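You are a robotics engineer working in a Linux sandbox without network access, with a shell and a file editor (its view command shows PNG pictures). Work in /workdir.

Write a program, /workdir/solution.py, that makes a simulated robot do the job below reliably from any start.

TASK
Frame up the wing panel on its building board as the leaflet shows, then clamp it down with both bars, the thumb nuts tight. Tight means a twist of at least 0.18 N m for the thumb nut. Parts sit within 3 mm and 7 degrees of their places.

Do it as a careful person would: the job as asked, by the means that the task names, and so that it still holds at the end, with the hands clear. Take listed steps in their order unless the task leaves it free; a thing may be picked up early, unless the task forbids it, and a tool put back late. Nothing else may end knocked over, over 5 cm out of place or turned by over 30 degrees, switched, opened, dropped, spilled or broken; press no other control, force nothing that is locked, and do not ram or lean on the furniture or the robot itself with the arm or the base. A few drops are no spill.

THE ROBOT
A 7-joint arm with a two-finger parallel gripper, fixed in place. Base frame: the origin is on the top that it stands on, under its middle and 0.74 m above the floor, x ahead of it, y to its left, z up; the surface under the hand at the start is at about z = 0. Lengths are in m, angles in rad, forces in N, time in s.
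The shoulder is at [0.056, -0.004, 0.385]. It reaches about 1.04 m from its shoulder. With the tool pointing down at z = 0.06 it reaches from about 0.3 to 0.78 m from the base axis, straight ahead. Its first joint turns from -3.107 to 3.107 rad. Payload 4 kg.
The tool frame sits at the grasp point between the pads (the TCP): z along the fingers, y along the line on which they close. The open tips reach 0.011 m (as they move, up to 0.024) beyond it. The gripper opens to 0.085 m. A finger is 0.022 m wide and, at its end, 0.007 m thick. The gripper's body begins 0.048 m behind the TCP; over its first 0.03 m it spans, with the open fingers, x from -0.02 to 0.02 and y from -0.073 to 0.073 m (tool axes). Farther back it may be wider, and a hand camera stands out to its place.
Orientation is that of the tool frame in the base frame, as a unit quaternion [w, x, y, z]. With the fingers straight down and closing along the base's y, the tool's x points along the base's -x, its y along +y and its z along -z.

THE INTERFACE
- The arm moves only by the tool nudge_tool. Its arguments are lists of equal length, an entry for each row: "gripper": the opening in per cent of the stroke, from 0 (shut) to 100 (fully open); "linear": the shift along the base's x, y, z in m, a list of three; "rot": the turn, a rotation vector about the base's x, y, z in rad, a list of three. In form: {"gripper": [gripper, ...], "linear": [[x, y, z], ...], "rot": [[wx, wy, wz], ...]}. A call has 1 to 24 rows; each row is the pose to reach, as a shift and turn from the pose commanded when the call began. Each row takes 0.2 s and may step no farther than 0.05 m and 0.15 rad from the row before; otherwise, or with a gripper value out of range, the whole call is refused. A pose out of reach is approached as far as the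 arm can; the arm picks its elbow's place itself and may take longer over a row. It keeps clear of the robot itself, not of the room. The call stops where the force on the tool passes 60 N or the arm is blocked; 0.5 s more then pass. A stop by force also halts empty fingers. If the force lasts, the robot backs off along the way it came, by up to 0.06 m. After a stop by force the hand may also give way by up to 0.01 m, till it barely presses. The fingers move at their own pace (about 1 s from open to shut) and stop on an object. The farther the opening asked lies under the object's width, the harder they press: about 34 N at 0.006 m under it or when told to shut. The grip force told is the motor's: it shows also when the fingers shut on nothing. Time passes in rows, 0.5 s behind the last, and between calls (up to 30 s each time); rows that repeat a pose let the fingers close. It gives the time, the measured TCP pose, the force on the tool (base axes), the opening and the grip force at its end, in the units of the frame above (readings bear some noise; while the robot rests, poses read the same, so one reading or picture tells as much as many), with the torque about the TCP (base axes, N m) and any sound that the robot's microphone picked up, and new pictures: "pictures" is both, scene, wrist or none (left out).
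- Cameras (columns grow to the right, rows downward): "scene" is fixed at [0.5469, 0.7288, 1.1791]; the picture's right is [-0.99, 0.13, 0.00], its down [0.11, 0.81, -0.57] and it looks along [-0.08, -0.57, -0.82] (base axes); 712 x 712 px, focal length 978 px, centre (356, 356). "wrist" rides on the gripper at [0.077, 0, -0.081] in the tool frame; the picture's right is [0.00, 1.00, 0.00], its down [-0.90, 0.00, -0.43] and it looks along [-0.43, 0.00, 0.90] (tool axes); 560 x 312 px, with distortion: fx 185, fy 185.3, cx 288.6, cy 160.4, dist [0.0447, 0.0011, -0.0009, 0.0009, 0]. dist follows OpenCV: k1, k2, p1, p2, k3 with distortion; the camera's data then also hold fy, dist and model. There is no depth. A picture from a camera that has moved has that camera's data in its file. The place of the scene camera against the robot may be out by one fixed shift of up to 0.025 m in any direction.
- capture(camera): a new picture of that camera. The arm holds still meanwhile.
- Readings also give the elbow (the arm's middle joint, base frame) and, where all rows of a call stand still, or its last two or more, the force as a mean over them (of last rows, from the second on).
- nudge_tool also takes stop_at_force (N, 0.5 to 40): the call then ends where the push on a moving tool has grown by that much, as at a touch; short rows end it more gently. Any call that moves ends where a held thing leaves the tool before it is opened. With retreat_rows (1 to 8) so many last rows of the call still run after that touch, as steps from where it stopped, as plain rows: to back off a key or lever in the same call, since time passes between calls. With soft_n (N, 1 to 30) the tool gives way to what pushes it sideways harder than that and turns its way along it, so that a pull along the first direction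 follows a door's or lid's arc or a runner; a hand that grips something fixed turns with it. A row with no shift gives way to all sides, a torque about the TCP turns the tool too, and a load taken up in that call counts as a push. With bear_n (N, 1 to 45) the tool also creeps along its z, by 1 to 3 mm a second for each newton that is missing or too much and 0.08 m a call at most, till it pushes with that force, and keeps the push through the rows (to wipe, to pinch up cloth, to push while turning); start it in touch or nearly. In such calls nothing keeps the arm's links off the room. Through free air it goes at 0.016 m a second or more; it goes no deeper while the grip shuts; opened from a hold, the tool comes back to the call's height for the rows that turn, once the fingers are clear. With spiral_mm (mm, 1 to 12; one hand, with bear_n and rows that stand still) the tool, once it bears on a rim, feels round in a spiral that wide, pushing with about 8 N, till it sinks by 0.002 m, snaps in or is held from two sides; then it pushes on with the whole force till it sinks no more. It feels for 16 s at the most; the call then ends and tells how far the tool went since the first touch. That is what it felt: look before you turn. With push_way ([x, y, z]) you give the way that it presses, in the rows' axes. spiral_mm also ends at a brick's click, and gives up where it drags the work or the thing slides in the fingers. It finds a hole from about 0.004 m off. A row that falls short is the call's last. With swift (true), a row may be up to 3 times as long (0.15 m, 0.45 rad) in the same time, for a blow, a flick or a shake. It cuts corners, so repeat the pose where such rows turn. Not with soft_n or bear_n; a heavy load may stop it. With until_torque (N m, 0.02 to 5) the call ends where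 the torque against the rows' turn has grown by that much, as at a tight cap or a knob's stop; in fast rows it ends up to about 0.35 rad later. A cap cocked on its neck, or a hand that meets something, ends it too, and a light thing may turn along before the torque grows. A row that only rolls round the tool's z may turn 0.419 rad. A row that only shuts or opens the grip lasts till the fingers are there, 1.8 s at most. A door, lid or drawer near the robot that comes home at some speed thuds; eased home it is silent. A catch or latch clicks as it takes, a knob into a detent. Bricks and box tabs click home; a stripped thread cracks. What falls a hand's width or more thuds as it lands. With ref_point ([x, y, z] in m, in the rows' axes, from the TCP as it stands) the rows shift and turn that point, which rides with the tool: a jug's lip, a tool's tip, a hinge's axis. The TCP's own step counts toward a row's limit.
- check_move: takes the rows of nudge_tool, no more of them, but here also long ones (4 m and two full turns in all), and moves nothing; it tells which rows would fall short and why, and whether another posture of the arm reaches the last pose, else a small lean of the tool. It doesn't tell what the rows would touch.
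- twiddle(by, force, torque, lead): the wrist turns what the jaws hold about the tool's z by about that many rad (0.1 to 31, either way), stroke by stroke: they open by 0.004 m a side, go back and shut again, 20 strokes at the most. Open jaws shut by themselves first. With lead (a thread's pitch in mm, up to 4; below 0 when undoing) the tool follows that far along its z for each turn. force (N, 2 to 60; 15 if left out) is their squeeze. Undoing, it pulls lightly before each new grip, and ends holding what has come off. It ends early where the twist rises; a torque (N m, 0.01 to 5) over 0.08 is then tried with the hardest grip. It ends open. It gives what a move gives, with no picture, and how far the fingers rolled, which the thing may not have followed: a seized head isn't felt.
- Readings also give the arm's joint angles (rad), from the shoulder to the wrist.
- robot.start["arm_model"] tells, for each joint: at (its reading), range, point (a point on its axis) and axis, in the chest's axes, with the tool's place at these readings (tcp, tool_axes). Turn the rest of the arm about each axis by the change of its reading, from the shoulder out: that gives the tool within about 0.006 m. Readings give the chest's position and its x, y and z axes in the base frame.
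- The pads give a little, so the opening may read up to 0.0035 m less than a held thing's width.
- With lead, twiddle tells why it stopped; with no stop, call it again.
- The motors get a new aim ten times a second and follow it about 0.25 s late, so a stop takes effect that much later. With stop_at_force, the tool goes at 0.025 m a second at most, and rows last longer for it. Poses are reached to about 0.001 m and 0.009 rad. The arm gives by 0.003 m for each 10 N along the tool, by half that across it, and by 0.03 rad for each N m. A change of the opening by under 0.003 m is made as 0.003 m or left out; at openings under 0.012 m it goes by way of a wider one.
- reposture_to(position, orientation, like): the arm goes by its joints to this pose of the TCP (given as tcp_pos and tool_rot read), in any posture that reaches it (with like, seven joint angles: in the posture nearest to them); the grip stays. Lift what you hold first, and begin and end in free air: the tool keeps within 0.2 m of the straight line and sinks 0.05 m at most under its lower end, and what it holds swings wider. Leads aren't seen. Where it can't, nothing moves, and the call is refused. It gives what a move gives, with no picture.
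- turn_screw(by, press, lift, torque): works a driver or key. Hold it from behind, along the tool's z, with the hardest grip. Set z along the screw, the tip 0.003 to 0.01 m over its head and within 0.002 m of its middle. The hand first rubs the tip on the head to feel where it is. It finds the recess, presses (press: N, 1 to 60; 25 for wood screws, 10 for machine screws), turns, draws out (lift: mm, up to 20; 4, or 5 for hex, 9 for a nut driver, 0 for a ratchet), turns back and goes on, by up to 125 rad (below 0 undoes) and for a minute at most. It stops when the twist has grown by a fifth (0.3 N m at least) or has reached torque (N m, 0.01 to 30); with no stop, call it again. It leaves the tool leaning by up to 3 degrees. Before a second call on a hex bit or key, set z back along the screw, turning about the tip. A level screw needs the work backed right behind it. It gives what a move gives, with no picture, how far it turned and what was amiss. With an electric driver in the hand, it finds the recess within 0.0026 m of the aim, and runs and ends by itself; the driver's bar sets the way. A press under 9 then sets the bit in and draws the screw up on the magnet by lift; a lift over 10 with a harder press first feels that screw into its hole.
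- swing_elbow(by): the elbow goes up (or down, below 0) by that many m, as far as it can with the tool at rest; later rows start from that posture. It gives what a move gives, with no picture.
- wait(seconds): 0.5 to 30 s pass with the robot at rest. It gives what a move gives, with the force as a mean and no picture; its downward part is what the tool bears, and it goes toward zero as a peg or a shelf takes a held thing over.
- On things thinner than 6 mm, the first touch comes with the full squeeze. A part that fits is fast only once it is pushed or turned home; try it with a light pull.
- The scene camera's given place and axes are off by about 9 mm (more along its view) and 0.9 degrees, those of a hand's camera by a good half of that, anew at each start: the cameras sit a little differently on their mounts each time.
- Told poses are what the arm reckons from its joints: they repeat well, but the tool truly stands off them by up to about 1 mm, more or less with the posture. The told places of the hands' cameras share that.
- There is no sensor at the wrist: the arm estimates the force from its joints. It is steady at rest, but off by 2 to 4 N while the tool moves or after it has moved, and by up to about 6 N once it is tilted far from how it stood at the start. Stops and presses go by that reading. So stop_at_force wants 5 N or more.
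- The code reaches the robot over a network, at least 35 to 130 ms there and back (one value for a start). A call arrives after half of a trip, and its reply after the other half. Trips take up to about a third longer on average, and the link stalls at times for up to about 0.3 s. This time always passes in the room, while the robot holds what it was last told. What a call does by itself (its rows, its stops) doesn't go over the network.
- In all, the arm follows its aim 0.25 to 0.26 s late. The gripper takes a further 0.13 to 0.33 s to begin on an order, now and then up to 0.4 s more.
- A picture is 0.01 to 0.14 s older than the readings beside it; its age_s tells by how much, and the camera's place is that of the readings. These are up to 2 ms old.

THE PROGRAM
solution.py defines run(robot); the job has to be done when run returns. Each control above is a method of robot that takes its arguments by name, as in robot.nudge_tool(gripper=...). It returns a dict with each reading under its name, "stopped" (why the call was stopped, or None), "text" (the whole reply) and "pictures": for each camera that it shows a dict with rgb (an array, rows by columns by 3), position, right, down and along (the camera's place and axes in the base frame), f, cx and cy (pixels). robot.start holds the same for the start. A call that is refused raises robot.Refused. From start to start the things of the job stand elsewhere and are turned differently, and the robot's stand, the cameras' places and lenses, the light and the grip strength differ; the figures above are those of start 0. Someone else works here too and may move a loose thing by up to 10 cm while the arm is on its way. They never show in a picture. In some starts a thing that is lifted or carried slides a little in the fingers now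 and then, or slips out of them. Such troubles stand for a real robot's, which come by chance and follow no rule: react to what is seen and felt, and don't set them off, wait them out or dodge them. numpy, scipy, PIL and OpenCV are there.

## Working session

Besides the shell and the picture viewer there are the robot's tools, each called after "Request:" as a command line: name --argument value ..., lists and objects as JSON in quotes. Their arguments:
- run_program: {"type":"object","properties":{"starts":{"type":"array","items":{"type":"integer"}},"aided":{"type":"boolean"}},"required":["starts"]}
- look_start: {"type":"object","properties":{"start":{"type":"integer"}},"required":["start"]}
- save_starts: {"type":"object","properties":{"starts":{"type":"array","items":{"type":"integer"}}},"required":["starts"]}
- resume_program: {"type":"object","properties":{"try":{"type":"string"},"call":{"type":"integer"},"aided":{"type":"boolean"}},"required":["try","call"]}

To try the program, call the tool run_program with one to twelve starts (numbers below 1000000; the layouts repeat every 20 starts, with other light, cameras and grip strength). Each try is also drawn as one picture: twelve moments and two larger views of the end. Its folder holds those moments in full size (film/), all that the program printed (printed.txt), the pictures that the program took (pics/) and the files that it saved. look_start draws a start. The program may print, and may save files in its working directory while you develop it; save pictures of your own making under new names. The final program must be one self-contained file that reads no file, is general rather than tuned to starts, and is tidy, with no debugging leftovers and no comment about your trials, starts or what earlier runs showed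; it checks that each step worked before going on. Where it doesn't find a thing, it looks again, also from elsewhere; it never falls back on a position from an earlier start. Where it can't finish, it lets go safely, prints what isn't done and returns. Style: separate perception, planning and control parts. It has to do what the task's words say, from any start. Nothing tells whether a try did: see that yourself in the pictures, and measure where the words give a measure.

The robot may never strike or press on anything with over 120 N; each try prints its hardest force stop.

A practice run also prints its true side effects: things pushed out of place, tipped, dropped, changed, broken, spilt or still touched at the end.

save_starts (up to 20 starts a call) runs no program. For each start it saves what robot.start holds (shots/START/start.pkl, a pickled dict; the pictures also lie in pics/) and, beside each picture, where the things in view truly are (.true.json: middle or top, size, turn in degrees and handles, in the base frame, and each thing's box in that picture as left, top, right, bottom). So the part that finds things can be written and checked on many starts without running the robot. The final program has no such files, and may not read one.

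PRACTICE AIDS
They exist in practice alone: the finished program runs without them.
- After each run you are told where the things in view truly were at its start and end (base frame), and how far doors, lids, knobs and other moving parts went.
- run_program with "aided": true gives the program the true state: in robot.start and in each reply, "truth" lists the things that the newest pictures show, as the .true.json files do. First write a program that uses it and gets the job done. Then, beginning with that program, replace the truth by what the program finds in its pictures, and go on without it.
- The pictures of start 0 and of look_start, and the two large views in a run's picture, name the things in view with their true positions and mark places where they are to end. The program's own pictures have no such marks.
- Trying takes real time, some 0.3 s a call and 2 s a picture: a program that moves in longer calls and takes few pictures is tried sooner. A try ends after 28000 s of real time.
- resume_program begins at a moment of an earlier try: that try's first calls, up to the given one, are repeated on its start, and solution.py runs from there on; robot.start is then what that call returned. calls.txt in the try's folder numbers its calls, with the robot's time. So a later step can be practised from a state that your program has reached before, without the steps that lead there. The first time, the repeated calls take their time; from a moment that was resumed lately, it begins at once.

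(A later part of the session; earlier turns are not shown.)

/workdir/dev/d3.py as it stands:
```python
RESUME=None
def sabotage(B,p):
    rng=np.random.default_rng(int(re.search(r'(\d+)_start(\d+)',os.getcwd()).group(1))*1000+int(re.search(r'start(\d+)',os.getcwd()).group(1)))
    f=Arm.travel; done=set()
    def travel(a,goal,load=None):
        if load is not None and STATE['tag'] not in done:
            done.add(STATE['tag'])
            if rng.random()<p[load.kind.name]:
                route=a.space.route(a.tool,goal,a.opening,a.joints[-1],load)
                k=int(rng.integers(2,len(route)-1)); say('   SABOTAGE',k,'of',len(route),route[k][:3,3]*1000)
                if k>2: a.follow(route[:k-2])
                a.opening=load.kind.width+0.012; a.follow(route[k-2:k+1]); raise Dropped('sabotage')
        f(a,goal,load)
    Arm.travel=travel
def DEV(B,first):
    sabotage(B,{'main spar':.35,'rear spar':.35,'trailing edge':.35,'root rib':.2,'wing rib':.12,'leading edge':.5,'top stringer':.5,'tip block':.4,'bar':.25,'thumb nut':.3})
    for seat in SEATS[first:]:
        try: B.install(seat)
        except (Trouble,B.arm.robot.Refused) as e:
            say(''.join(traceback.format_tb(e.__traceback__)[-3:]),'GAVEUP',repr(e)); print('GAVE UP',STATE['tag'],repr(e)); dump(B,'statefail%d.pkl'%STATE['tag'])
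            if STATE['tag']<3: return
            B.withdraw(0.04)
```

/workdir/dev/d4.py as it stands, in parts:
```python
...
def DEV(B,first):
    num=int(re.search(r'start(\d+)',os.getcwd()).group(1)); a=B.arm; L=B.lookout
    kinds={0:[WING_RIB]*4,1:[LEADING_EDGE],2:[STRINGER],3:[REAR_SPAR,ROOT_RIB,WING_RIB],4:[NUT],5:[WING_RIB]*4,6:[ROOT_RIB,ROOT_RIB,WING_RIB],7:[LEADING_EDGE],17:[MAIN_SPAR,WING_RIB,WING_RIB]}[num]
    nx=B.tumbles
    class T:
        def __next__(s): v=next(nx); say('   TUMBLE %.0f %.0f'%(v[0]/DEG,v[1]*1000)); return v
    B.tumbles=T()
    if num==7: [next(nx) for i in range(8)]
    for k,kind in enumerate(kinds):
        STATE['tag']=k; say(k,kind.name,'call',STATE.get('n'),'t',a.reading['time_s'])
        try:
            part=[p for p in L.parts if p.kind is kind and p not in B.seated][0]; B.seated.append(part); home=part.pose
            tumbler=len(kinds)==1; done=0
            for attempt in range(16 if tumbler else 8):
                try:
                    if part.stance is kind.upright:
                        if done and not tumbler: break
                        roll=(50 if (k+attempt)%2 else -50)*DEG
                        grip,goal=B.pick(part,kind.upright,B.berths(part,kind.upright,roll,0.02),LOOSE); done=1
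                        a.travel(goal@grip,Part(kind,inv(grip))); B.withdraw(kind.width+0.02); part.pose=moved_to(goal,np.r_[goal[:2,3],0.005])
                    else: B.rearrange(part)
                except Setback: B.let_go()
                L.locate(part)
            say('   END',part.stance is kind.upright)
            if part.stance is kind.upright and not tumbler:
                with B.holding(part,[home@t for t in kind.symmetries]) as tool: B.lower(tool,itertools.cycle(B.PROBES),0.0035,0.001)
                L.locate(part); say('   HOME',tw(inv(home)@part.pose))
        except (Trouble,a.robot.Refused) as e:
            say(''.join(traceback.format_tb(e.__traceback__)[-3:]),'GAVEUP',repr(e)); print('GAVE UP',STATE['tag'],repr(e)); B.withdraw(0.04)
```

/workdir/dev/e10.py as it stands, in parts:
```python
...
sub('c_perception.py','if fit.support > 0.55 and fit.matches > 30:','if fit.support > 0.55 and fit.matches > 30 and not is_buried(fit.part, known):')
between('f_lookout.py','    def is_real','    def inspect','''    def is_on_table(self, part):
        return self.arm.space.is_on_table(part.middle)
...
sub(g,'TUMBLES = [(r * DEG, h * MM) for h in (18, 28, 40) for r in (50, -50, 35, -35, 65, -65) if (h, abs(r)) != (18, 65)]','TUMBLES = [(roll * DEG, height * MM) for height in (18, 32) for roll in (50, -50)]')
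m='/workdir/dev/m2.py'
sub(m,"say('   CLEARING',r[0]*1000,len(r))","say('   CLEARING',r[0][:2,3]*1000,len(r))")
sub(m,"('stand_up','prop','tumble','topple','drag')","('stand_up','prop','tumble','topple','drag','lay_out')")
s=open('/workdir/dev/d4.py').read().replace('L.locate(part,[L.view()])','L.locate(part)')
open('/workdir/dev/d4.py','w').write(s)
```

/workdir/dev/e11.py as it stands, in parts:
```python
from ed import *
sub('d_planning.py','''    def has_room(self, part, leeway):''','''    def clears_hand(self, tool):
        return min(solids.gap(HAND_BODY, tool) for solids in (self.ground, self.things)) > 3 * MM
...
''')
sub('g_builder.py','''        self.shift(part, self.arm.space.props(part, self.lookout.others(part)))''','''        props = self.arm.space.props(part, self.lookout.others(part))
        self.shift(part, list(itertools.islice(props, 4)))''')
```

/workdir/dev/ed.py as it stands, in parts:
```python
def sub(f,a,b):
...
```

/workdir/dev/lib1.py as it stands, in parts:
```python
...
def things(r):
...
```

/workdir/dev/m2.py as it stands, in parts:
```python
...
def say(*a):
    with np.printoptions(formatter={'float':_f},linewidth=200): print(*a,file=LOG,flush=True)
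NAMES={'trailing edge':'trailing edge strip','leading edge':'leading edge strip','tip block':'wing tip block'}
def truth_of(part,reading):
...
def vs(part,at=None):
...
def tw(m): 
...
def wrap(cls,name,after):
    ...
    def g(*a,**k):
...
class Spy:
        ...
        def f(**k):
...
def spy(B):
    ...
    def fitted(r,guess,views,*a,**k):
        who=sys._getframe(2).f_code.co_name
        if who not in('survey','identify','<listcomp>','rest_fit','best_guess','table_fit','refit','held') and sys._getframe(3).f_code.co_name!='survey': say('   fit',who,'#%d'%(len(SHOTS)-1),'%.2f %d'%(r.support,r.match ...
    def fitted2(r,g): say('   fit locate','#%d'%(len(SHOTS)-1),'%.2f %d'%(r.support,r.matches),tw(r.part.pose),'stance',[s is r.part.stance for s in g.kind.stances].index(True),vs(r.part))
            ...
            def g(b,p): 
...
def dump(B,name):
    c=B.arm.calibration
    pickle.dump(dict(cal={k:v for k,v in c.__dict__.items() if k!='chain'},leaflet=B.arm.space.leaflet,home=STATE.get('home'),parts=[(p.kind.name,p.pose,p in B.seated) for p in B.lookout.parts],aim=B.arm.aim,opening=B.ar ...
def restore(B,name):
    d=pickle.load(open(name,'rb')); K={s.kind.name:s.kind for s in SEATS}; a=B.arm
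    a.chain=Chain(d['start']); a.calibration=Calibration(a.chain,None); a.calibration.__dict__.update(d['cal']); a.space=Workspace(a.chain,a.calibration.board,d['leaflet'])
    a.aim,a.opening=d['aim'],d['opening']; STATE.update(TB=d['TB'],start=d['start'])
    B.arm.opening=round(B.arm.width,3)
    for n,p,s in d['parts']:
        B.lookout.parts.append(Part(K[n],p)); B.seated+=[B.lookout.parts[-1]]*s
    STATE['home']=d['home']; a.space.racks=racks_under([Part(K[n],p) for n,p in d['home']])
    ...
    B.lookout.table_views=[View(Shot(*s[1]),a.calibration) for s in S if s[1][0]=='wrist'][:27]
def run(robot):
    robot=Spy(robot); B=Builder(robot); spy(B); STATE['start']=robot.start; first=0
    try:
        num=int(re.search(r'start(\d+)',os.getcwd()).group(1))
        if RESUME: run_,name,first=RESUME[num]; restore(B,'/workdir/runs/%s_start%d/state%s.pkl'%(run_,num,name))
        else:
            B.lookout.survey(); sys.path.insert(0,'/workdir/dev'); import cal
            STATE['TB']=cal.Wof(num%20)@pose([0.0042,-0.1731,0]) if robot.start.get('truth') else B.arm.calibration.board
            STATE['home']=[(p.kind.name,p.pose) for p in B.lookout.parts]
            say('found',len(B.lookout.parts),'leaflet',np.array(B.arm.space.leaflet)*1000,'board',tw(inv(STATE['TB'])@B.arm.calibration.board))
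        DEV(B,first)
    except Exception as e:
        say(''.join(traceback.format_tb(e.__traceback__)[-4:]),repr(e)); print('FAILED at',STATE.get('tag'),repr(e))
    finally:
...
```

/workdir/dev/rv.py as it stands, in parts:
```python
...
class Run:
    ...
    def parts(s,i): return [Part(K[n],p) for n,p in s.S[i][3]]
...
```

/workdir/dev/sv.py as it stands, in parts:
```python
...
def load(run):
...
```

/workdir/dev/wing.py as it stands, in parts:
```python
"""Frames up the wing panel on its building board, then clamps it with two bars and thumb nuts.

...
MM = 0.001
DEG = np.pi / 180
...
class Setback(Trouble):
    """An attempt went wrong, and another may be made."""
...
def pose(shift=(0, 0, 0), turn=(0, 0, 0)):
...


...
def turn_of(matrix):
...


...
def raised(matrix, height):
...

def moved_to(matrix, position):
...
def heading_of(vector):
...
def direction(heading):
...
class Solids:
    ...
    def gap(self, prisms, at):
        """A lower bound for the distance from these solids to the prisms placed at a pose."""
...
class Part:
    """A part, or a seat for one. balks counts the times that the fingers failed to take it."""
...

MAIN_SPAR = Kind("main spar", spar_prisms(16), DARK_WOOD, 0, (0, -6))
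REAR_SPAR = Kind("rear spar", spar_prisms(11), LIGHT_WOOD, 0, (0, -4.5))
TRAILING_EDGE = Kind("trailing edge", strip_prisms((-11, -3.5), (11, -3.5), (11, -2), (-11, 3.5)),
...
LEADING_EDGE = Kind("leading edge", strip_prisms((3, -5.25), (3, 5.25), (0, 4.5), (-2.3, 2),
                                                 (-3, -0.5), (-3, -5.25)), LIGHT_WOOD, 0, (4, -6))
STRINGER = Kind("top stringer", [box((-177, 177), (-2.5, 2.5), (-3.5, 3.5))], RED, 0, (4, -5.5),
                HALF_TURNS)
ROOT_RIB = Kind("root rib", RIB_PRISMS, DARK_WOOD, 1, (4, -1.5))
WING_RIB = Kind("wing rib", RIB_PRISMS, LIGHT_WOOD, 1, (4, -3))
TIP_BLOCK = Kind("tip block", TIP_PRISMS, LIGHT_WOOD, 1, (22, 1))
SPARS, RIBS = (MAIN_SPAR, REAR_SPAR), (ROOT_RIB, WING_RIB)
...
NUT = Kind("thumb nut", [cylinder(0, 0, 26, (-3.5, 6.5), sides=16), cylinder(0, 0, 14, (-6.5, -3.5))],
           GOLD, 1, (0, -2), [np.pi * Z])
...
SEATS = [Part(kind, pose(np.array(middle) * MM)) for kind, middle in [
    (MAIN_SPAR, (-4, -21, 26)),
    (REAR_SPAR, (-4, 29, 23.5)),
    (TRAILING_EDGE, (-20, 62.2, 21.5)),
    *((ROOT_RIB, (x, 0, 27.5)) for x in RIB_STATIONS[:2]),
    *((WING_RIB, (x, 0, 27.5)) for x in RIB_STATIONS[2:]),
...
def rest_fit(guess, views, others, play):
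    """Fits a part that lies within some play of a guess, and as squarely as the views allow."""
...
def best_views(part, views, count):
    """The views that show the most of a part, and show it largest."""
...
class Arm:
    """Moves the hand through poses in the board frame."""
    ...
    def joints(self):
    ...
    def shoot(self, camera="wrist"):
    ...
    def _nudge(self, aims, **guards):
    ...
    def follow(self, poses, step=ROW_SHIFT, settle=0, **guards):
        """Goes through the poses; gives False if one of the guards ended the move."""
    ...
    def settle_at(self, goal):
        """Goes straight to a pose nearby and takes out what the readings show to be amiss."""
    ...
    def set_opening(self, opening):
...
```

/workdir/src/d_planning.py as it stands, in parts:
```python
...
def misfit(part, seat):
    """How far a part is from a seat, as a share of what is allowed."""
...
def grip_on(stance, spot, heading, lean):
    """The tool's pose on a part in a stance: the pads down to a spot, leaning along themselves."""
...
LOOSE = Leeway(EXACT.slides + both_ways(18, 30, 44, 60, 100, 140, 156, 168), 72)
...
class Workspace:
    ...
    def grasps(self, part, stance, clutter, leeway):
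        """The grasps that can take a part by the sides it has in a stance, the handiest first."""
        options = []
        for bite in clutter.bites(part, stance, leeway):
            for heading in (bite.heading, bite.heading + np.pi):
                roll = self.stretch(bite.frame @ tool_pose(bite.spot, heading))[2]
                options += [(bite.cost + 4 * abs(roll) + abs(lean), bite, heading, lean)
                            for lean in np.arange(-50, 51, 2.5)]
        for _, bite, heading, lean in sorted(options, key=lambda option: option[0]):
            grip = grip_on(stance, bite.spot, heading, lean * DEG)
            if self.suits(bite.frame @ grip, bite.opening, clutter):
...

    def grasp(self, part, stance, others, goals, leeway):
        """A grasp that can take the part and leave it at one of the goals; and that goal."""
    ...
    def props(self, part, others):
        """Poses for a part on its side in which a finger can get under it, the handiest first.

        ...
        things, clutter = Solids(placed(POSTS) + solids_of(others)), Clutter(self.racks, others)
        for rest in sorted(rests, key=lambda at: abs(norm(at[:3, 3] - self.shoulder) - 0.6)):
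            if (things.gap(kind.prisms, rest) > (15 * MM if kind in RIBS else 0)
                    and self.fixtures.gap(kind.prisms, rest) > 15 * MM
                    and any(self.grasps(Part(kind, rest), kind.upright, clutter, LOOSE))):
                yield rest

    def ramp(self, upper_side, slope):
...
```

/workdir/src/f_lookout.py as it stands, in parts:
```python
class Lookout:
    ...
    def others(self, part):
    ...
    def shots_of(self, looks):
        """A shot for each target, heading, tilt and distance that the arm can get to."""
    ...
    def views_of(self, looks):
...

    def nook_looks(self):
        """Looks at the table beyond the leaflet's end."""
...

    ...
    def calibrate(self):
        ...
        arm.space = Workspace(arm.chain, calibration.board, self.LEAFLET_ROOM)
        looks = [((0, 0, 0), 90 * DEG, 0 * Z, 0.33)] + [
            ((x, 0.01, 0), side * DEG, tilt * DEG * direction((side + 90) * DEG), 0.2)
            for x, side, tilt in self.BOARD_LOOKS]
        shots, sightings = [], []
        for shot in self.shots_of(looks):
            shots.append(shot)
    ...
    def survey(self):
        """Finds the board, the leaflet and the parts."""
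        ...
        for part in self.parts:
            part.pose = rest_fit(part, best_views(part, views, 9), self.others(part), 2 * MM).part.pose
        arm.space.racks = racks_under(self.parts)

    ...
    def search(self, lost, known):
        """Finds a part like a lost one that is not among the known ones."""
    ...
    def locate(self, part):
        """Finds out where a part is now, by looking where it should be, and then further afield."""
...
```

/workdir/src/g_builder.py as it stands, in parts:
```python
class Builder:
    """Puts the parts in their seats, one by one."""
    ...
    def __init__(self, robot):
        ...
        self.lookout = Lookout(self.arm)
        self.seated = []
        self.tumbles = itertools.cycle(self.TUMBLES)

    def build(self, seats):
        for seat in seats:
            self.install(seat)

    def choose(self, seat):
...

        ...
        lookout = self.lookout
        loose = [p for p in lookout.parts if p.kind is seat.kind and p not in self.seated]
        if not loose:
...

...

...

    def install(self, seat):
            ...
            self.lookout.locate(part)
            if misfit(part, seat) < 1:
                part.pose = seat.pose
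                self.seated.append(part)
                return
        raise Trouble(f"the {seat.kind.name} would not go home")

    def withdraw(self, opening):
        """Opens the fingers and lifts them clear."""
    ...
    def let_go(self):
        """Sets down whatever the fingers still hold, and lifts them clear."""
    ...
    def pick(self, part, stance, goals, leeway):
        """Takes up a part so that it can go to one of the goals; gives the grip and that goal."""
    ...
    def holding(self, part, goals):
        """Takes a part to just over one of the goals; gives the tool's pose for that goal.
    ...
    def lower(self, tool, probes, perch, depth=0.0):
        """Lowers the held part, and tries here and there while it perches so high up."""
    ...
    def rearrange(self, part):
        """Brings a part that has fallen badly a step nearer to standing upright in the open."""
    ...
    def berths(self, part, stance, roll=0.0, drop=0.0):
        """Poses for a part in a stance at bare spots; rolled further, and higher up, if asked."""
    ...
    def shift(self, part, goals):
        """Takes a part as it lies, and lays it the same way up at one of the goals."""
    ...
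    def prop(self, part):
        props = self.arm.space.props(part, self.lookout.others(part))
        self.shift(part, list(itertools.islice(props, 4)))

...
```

```bash
cd /workdir/dev; cat > e12.py <<'EOF'
from ed import *
sub('d_planning.py','''        for rest in sorted(rests, key=lambda at: abs(norm(at[:3, 3] - self.shoulder) - 0.6)):
            if (things.gap(kind.prisms, rest) > (15 * MM if kind in RIBS else 0)
                    and self.fixtures.gap(kind.prisms, rest) > 15 * MM
                    and any(self.grasps(Part(kind, rest), kind.upright, clutter, LOOSE))):
                yield rest
''','''        options = []
        for rest in sorted(rests, key=lambda at: abs(norm(at[:3, 3] - self.shoulder) - 0.6)):
            if (len(options) < 4 and things.gap(kind.prisms, rest) > (15 * MM if kind in RIBS else 0)
                    and self.fixtures.gap(kind.prisms, rest) > 15 * MM):
                grasps = self.grasps(Part(kind, rest), kind.upright, clutter, LOOSE)
                options += [(grasp.bite.cost // 20, rest) for grasp in itertools.islice(grasps, 1)]
        return [rest for _, rest in sorted(options, key=lambda option: option[0])]
''')
sub('g_builder.py','''        props = self.arm.space.props(part, self.lookout.others(part))
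        self.shift(part, list(itertools.islice(props, 4)))''','''        self.shift(part, self.arm.space.props(part, self.lookout.others(part)))''')
sub('g_builder.py','''        self.seated = []
''','''        self.seated, self.tight = {}, set()
''')
sub('g_builder.py','''    def build(self, seats):
        for seat in seats:
            self.install(seat)
''','''    def build(self):
        self.lookout.survey()
        for seat in SEATS:
            self.install(seat)
        self.review()

    def is_done(self, part, seat):
        return misfit(part, seat) < 1 and (seat.kind is not NUT or seat in self.tight)

    def review(self):
        """Looks the panel over once more, and strikes off any part that has left its seat."""
        views = self.lookout.views_of(self.lookout.board_looks())
        for seat, part in list(self.seated.items()):
            fit = rest_fit(part, best_views(part, views, 7), self.lookout.others(part), 3 * MM)
            if fit.matches > 25 and not self.is_done(fit.part, seat):
                del self.seated[seat]
''')
sub('g_builder.py','''p not in self.seated]''','''p not in self.seated.values()]''')
sub('g_builder.py','''            if misfit(part, seat) < 1:
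                part.pose = seat.pose
                self.seated.append(part)
                return''','''            if self.is_done(part, seat):
                part.pose, self.seated[seat] = seat.pose, part
                return''')
sub('g_builder.py','''            part.pose = seat.pose

    def tighten''','''            part.pose = seat.pose
            self.tight.add(seat)

    def tighten''')
sub('f_lookout.py','''        looks = [((0, 0, 0), 90 * DEG, 0 * Z, 0.33)] + [
            ((x, 0.01, 0), side * DEG, tilt * DEG * direction((side + 90) * DEG), 0.2)
            for x, side, tilt in self.BOARD_LOOKS]
        shots, sightings = [], []
        for shot in self.shots_of(looks):''','''        shots, sightings = [], []
        for shot in self.shots_of([((0, 0, 0), 90 * DEG, 0 * Z, 0.33), *self.board_looks()]):''')
sub('f_lookout.py','''    def nook_looks(self):''','''    def board_looks(self):
        return [((x, 0.01, 0), side * DEG, tilt * DEG * direction((side + 90) * DEG), 0.2)
                for x, side, tilt in self.BOARD_LOOKS]

    def nook_looks(self):''')
open('/workdir/src/h_run.py','w').write('''

def run(robot):
    builder = Builder(robot)
    try:
        builder.build()
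    except (Trouble, robot.Refused) as trouble:
        print(f"Stopped: {trouble}.")
        with contextlib.suppress(Trouble, robot.Refused):
            builder.let_go()
    undone = [seat.kind.name for seat in SEATS if seat not in builder.seated]
    print(f"Not done: {', '.join(undone)}." if undone else "The panel is framed up and clamped down.")
''')
sub('/workdir/dev/m2.py','p in B.seated) for p','p in B.seated.values()) for p')
sub('/workdir/dev/m2.py','''B.seated+=[B.lookout.parts[-1]]*s''','''s and B.seated.__setitem__(min(SEATS,key=lambda q:norm(q.middle-p[:3,3])+(q.kind is not K[n])),B.lookout.parts[-1])''')
sub('/workdir/dev/m2.py',"'table_fit','refit','held')","'table_fit','refit','held','review')")
sub('/workdir/dev/d4.py','p not in B.seated][0]; B.seated.append(part)','p not in B.seated.values()][0]; B.seated[k]=part')
sub('/workdir/dev/d4.py',"    if num==7: [next(nx) for i in range(8)]\n","")
EOF
python e12.py
cat > d6.py <<'EOF'
RESUME=None
NUM=int(re.search(r'start(\d+)',os.getcwd()).group(1)); RUN=int(re.search(r'(\d+)_start',os.getcwd()).group(1))
def flips(B,kinds):
    a=B.arm; L=B.lookout
    for k,kind in enumerate(kinds):
        STATE['tag']=k; say(k,kind.name,'call',STATE.get('n'),'t',a.reading['time_s'])
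        try:
            part=[p for p in L.parts if p.kind is kind and p not in B.seated.values()][0]; B.seated[k]=part; home=part.pose
            tumbler=len(kinds)==1; done=0
            for attempt in range(14 if tumbler else 8):
                try:
                    if part.stance is kind.upright:
                        say('   UPRIGHT')
                        if done and not tumbler: break
                        roll=(55 if (k+done)%2 else -55)*DEG
                        grip,goal=B.pick(part,kind.upright,B.berths(part,kind.upright,roll,0.02),LOOSE); done+=1
                        a.travel(goal@grip,Part(kind,inv(grip))); B.withdraw(kind.width+0.02); part.pose=moved_to(goal,np.r_[goal[:2,3],0.005])
                    else: B.rearrange(part)
                except Setback: B.let_go()
                L.locate(part)
            say('   END',part.stance is kind.upright)
            if part.stance is kind.upright and not tumbler:
                with B.holding(part,[home@t for t in kind.symmetries]) as tool: B.lower(tool,itertools.cycle(B.PROBES),0.0035,0.001)
                L.locate(part); say('   HOME',tw(inv(home)@part.pose))
        except (Trouble,a.robot.Refused) as e:
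            say(''.join(traceback.format_tb(e.__traceback__)[-3:]),'GAVEUP',repr(e)); print('GAVE UP',STATE['tag'],repr(e)); B.withdraw(0.04)
def sabotage(B,p):
    rng=np.random.default_rng(RUN*1000+NUM); f=Arm.travel; done=set()
    def travel(a,goal,load=None):
        if load is not None and STATE['tag'] not in done:
            done.add(STATE['tag'])
            if rng.random()<p[load.kind.name]:
                route=a.space.route(a.tool,goal,a.opening,a.joints[-1],load)
                k=int(rng.choice([2,3,3,3,3,4,4,5])); k=min(k,len(route)-1); say('   SABOTAGE',k,'of',len(route),route[k][:3,3]*1000)
                a.follow(route[:k]); a.opening=load.kind.width+0.012; a._nudge([a.aim]*2); raise Setback('sabotage')
        f(a,goal,load)
    Arm.travel=travel
def measure(B):
    a=B.arm
    for seat in SEATS[-2:]:
        tool=seat.pose@grip_on(NUT.upright,0*Z,heading_of(seat.middle-a.space.shoulder),0)
        a.opening=0.036; a.travel(raised(tool,0.024)); a.settle_at(tool); a.set_opening(0)
        for ang in (0,0.01,0.02,0.03,0.05,0.08,0.12,0.2):
            a.follow([tool@pose(turn=ang*Z)],settle=3); a.shoot(); t=truth_of(seat,STATE['cap'])
            say('   NUT cmd %.0f told %.1f torque %.0f nut yaw %.1f z %.2f'%(ang/DEG,turn_of(inv(tool)@a.tool)[2]/DEG,a.reading['torque'][2]*1000,t[1],t[0][2]*1000))
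        B.withdraw(0.036)
def full(B,first):
    for seat in SEATS[first:]:
        try: B.install(seat)
        except (Trouble,B.arm.robot.Refused) as e:
            say(''.join(traceback.format_tb(e.__traceback__)[-3:]),'GAVEUP',repr(e)); print('GAVE UP',STATE['tag'],repr(e)); dump(B,'statefail%d.pkl'%STATE['tag'])
            if STATE['tag']<3: return
            B.withdraw(0.04)
    say('20 review'); STATE['tag']=20
    wrap(None,'rest_fit',lambda r,g,*x: say('   review',g.kind.name,'%.2f %d'%(r.support,r.matches),tw(inv(g.pose)@r.part.pose),vs(g)))
    B.review(); print('seated',len(B.seated))
def DEV(B,first):
    if NUM<20: flips(B,{1:[LEADING_EDGE],2:[STRINGER],3:[REAR_SPAR],7:[LEADING_EDGE],17:[MAIN_SPAR],6:[REAR_SPAR],5:[STRINGER]}[NUM])
    elif NUM<40: full(B,first); measure(B)
    else:
        sabotage(B,{'main spar':.35,'rear spar':.35,'trailing edge':.35,'root rib':.2,'wing rib':.15,'leading edge':.4,'top stringer':.4,'tip block':.4,'bar':.25,'thumb nut':.3}); full(B,first)
EOF
bash mk.sh d6.py && echo ok
```

```text
ok
```

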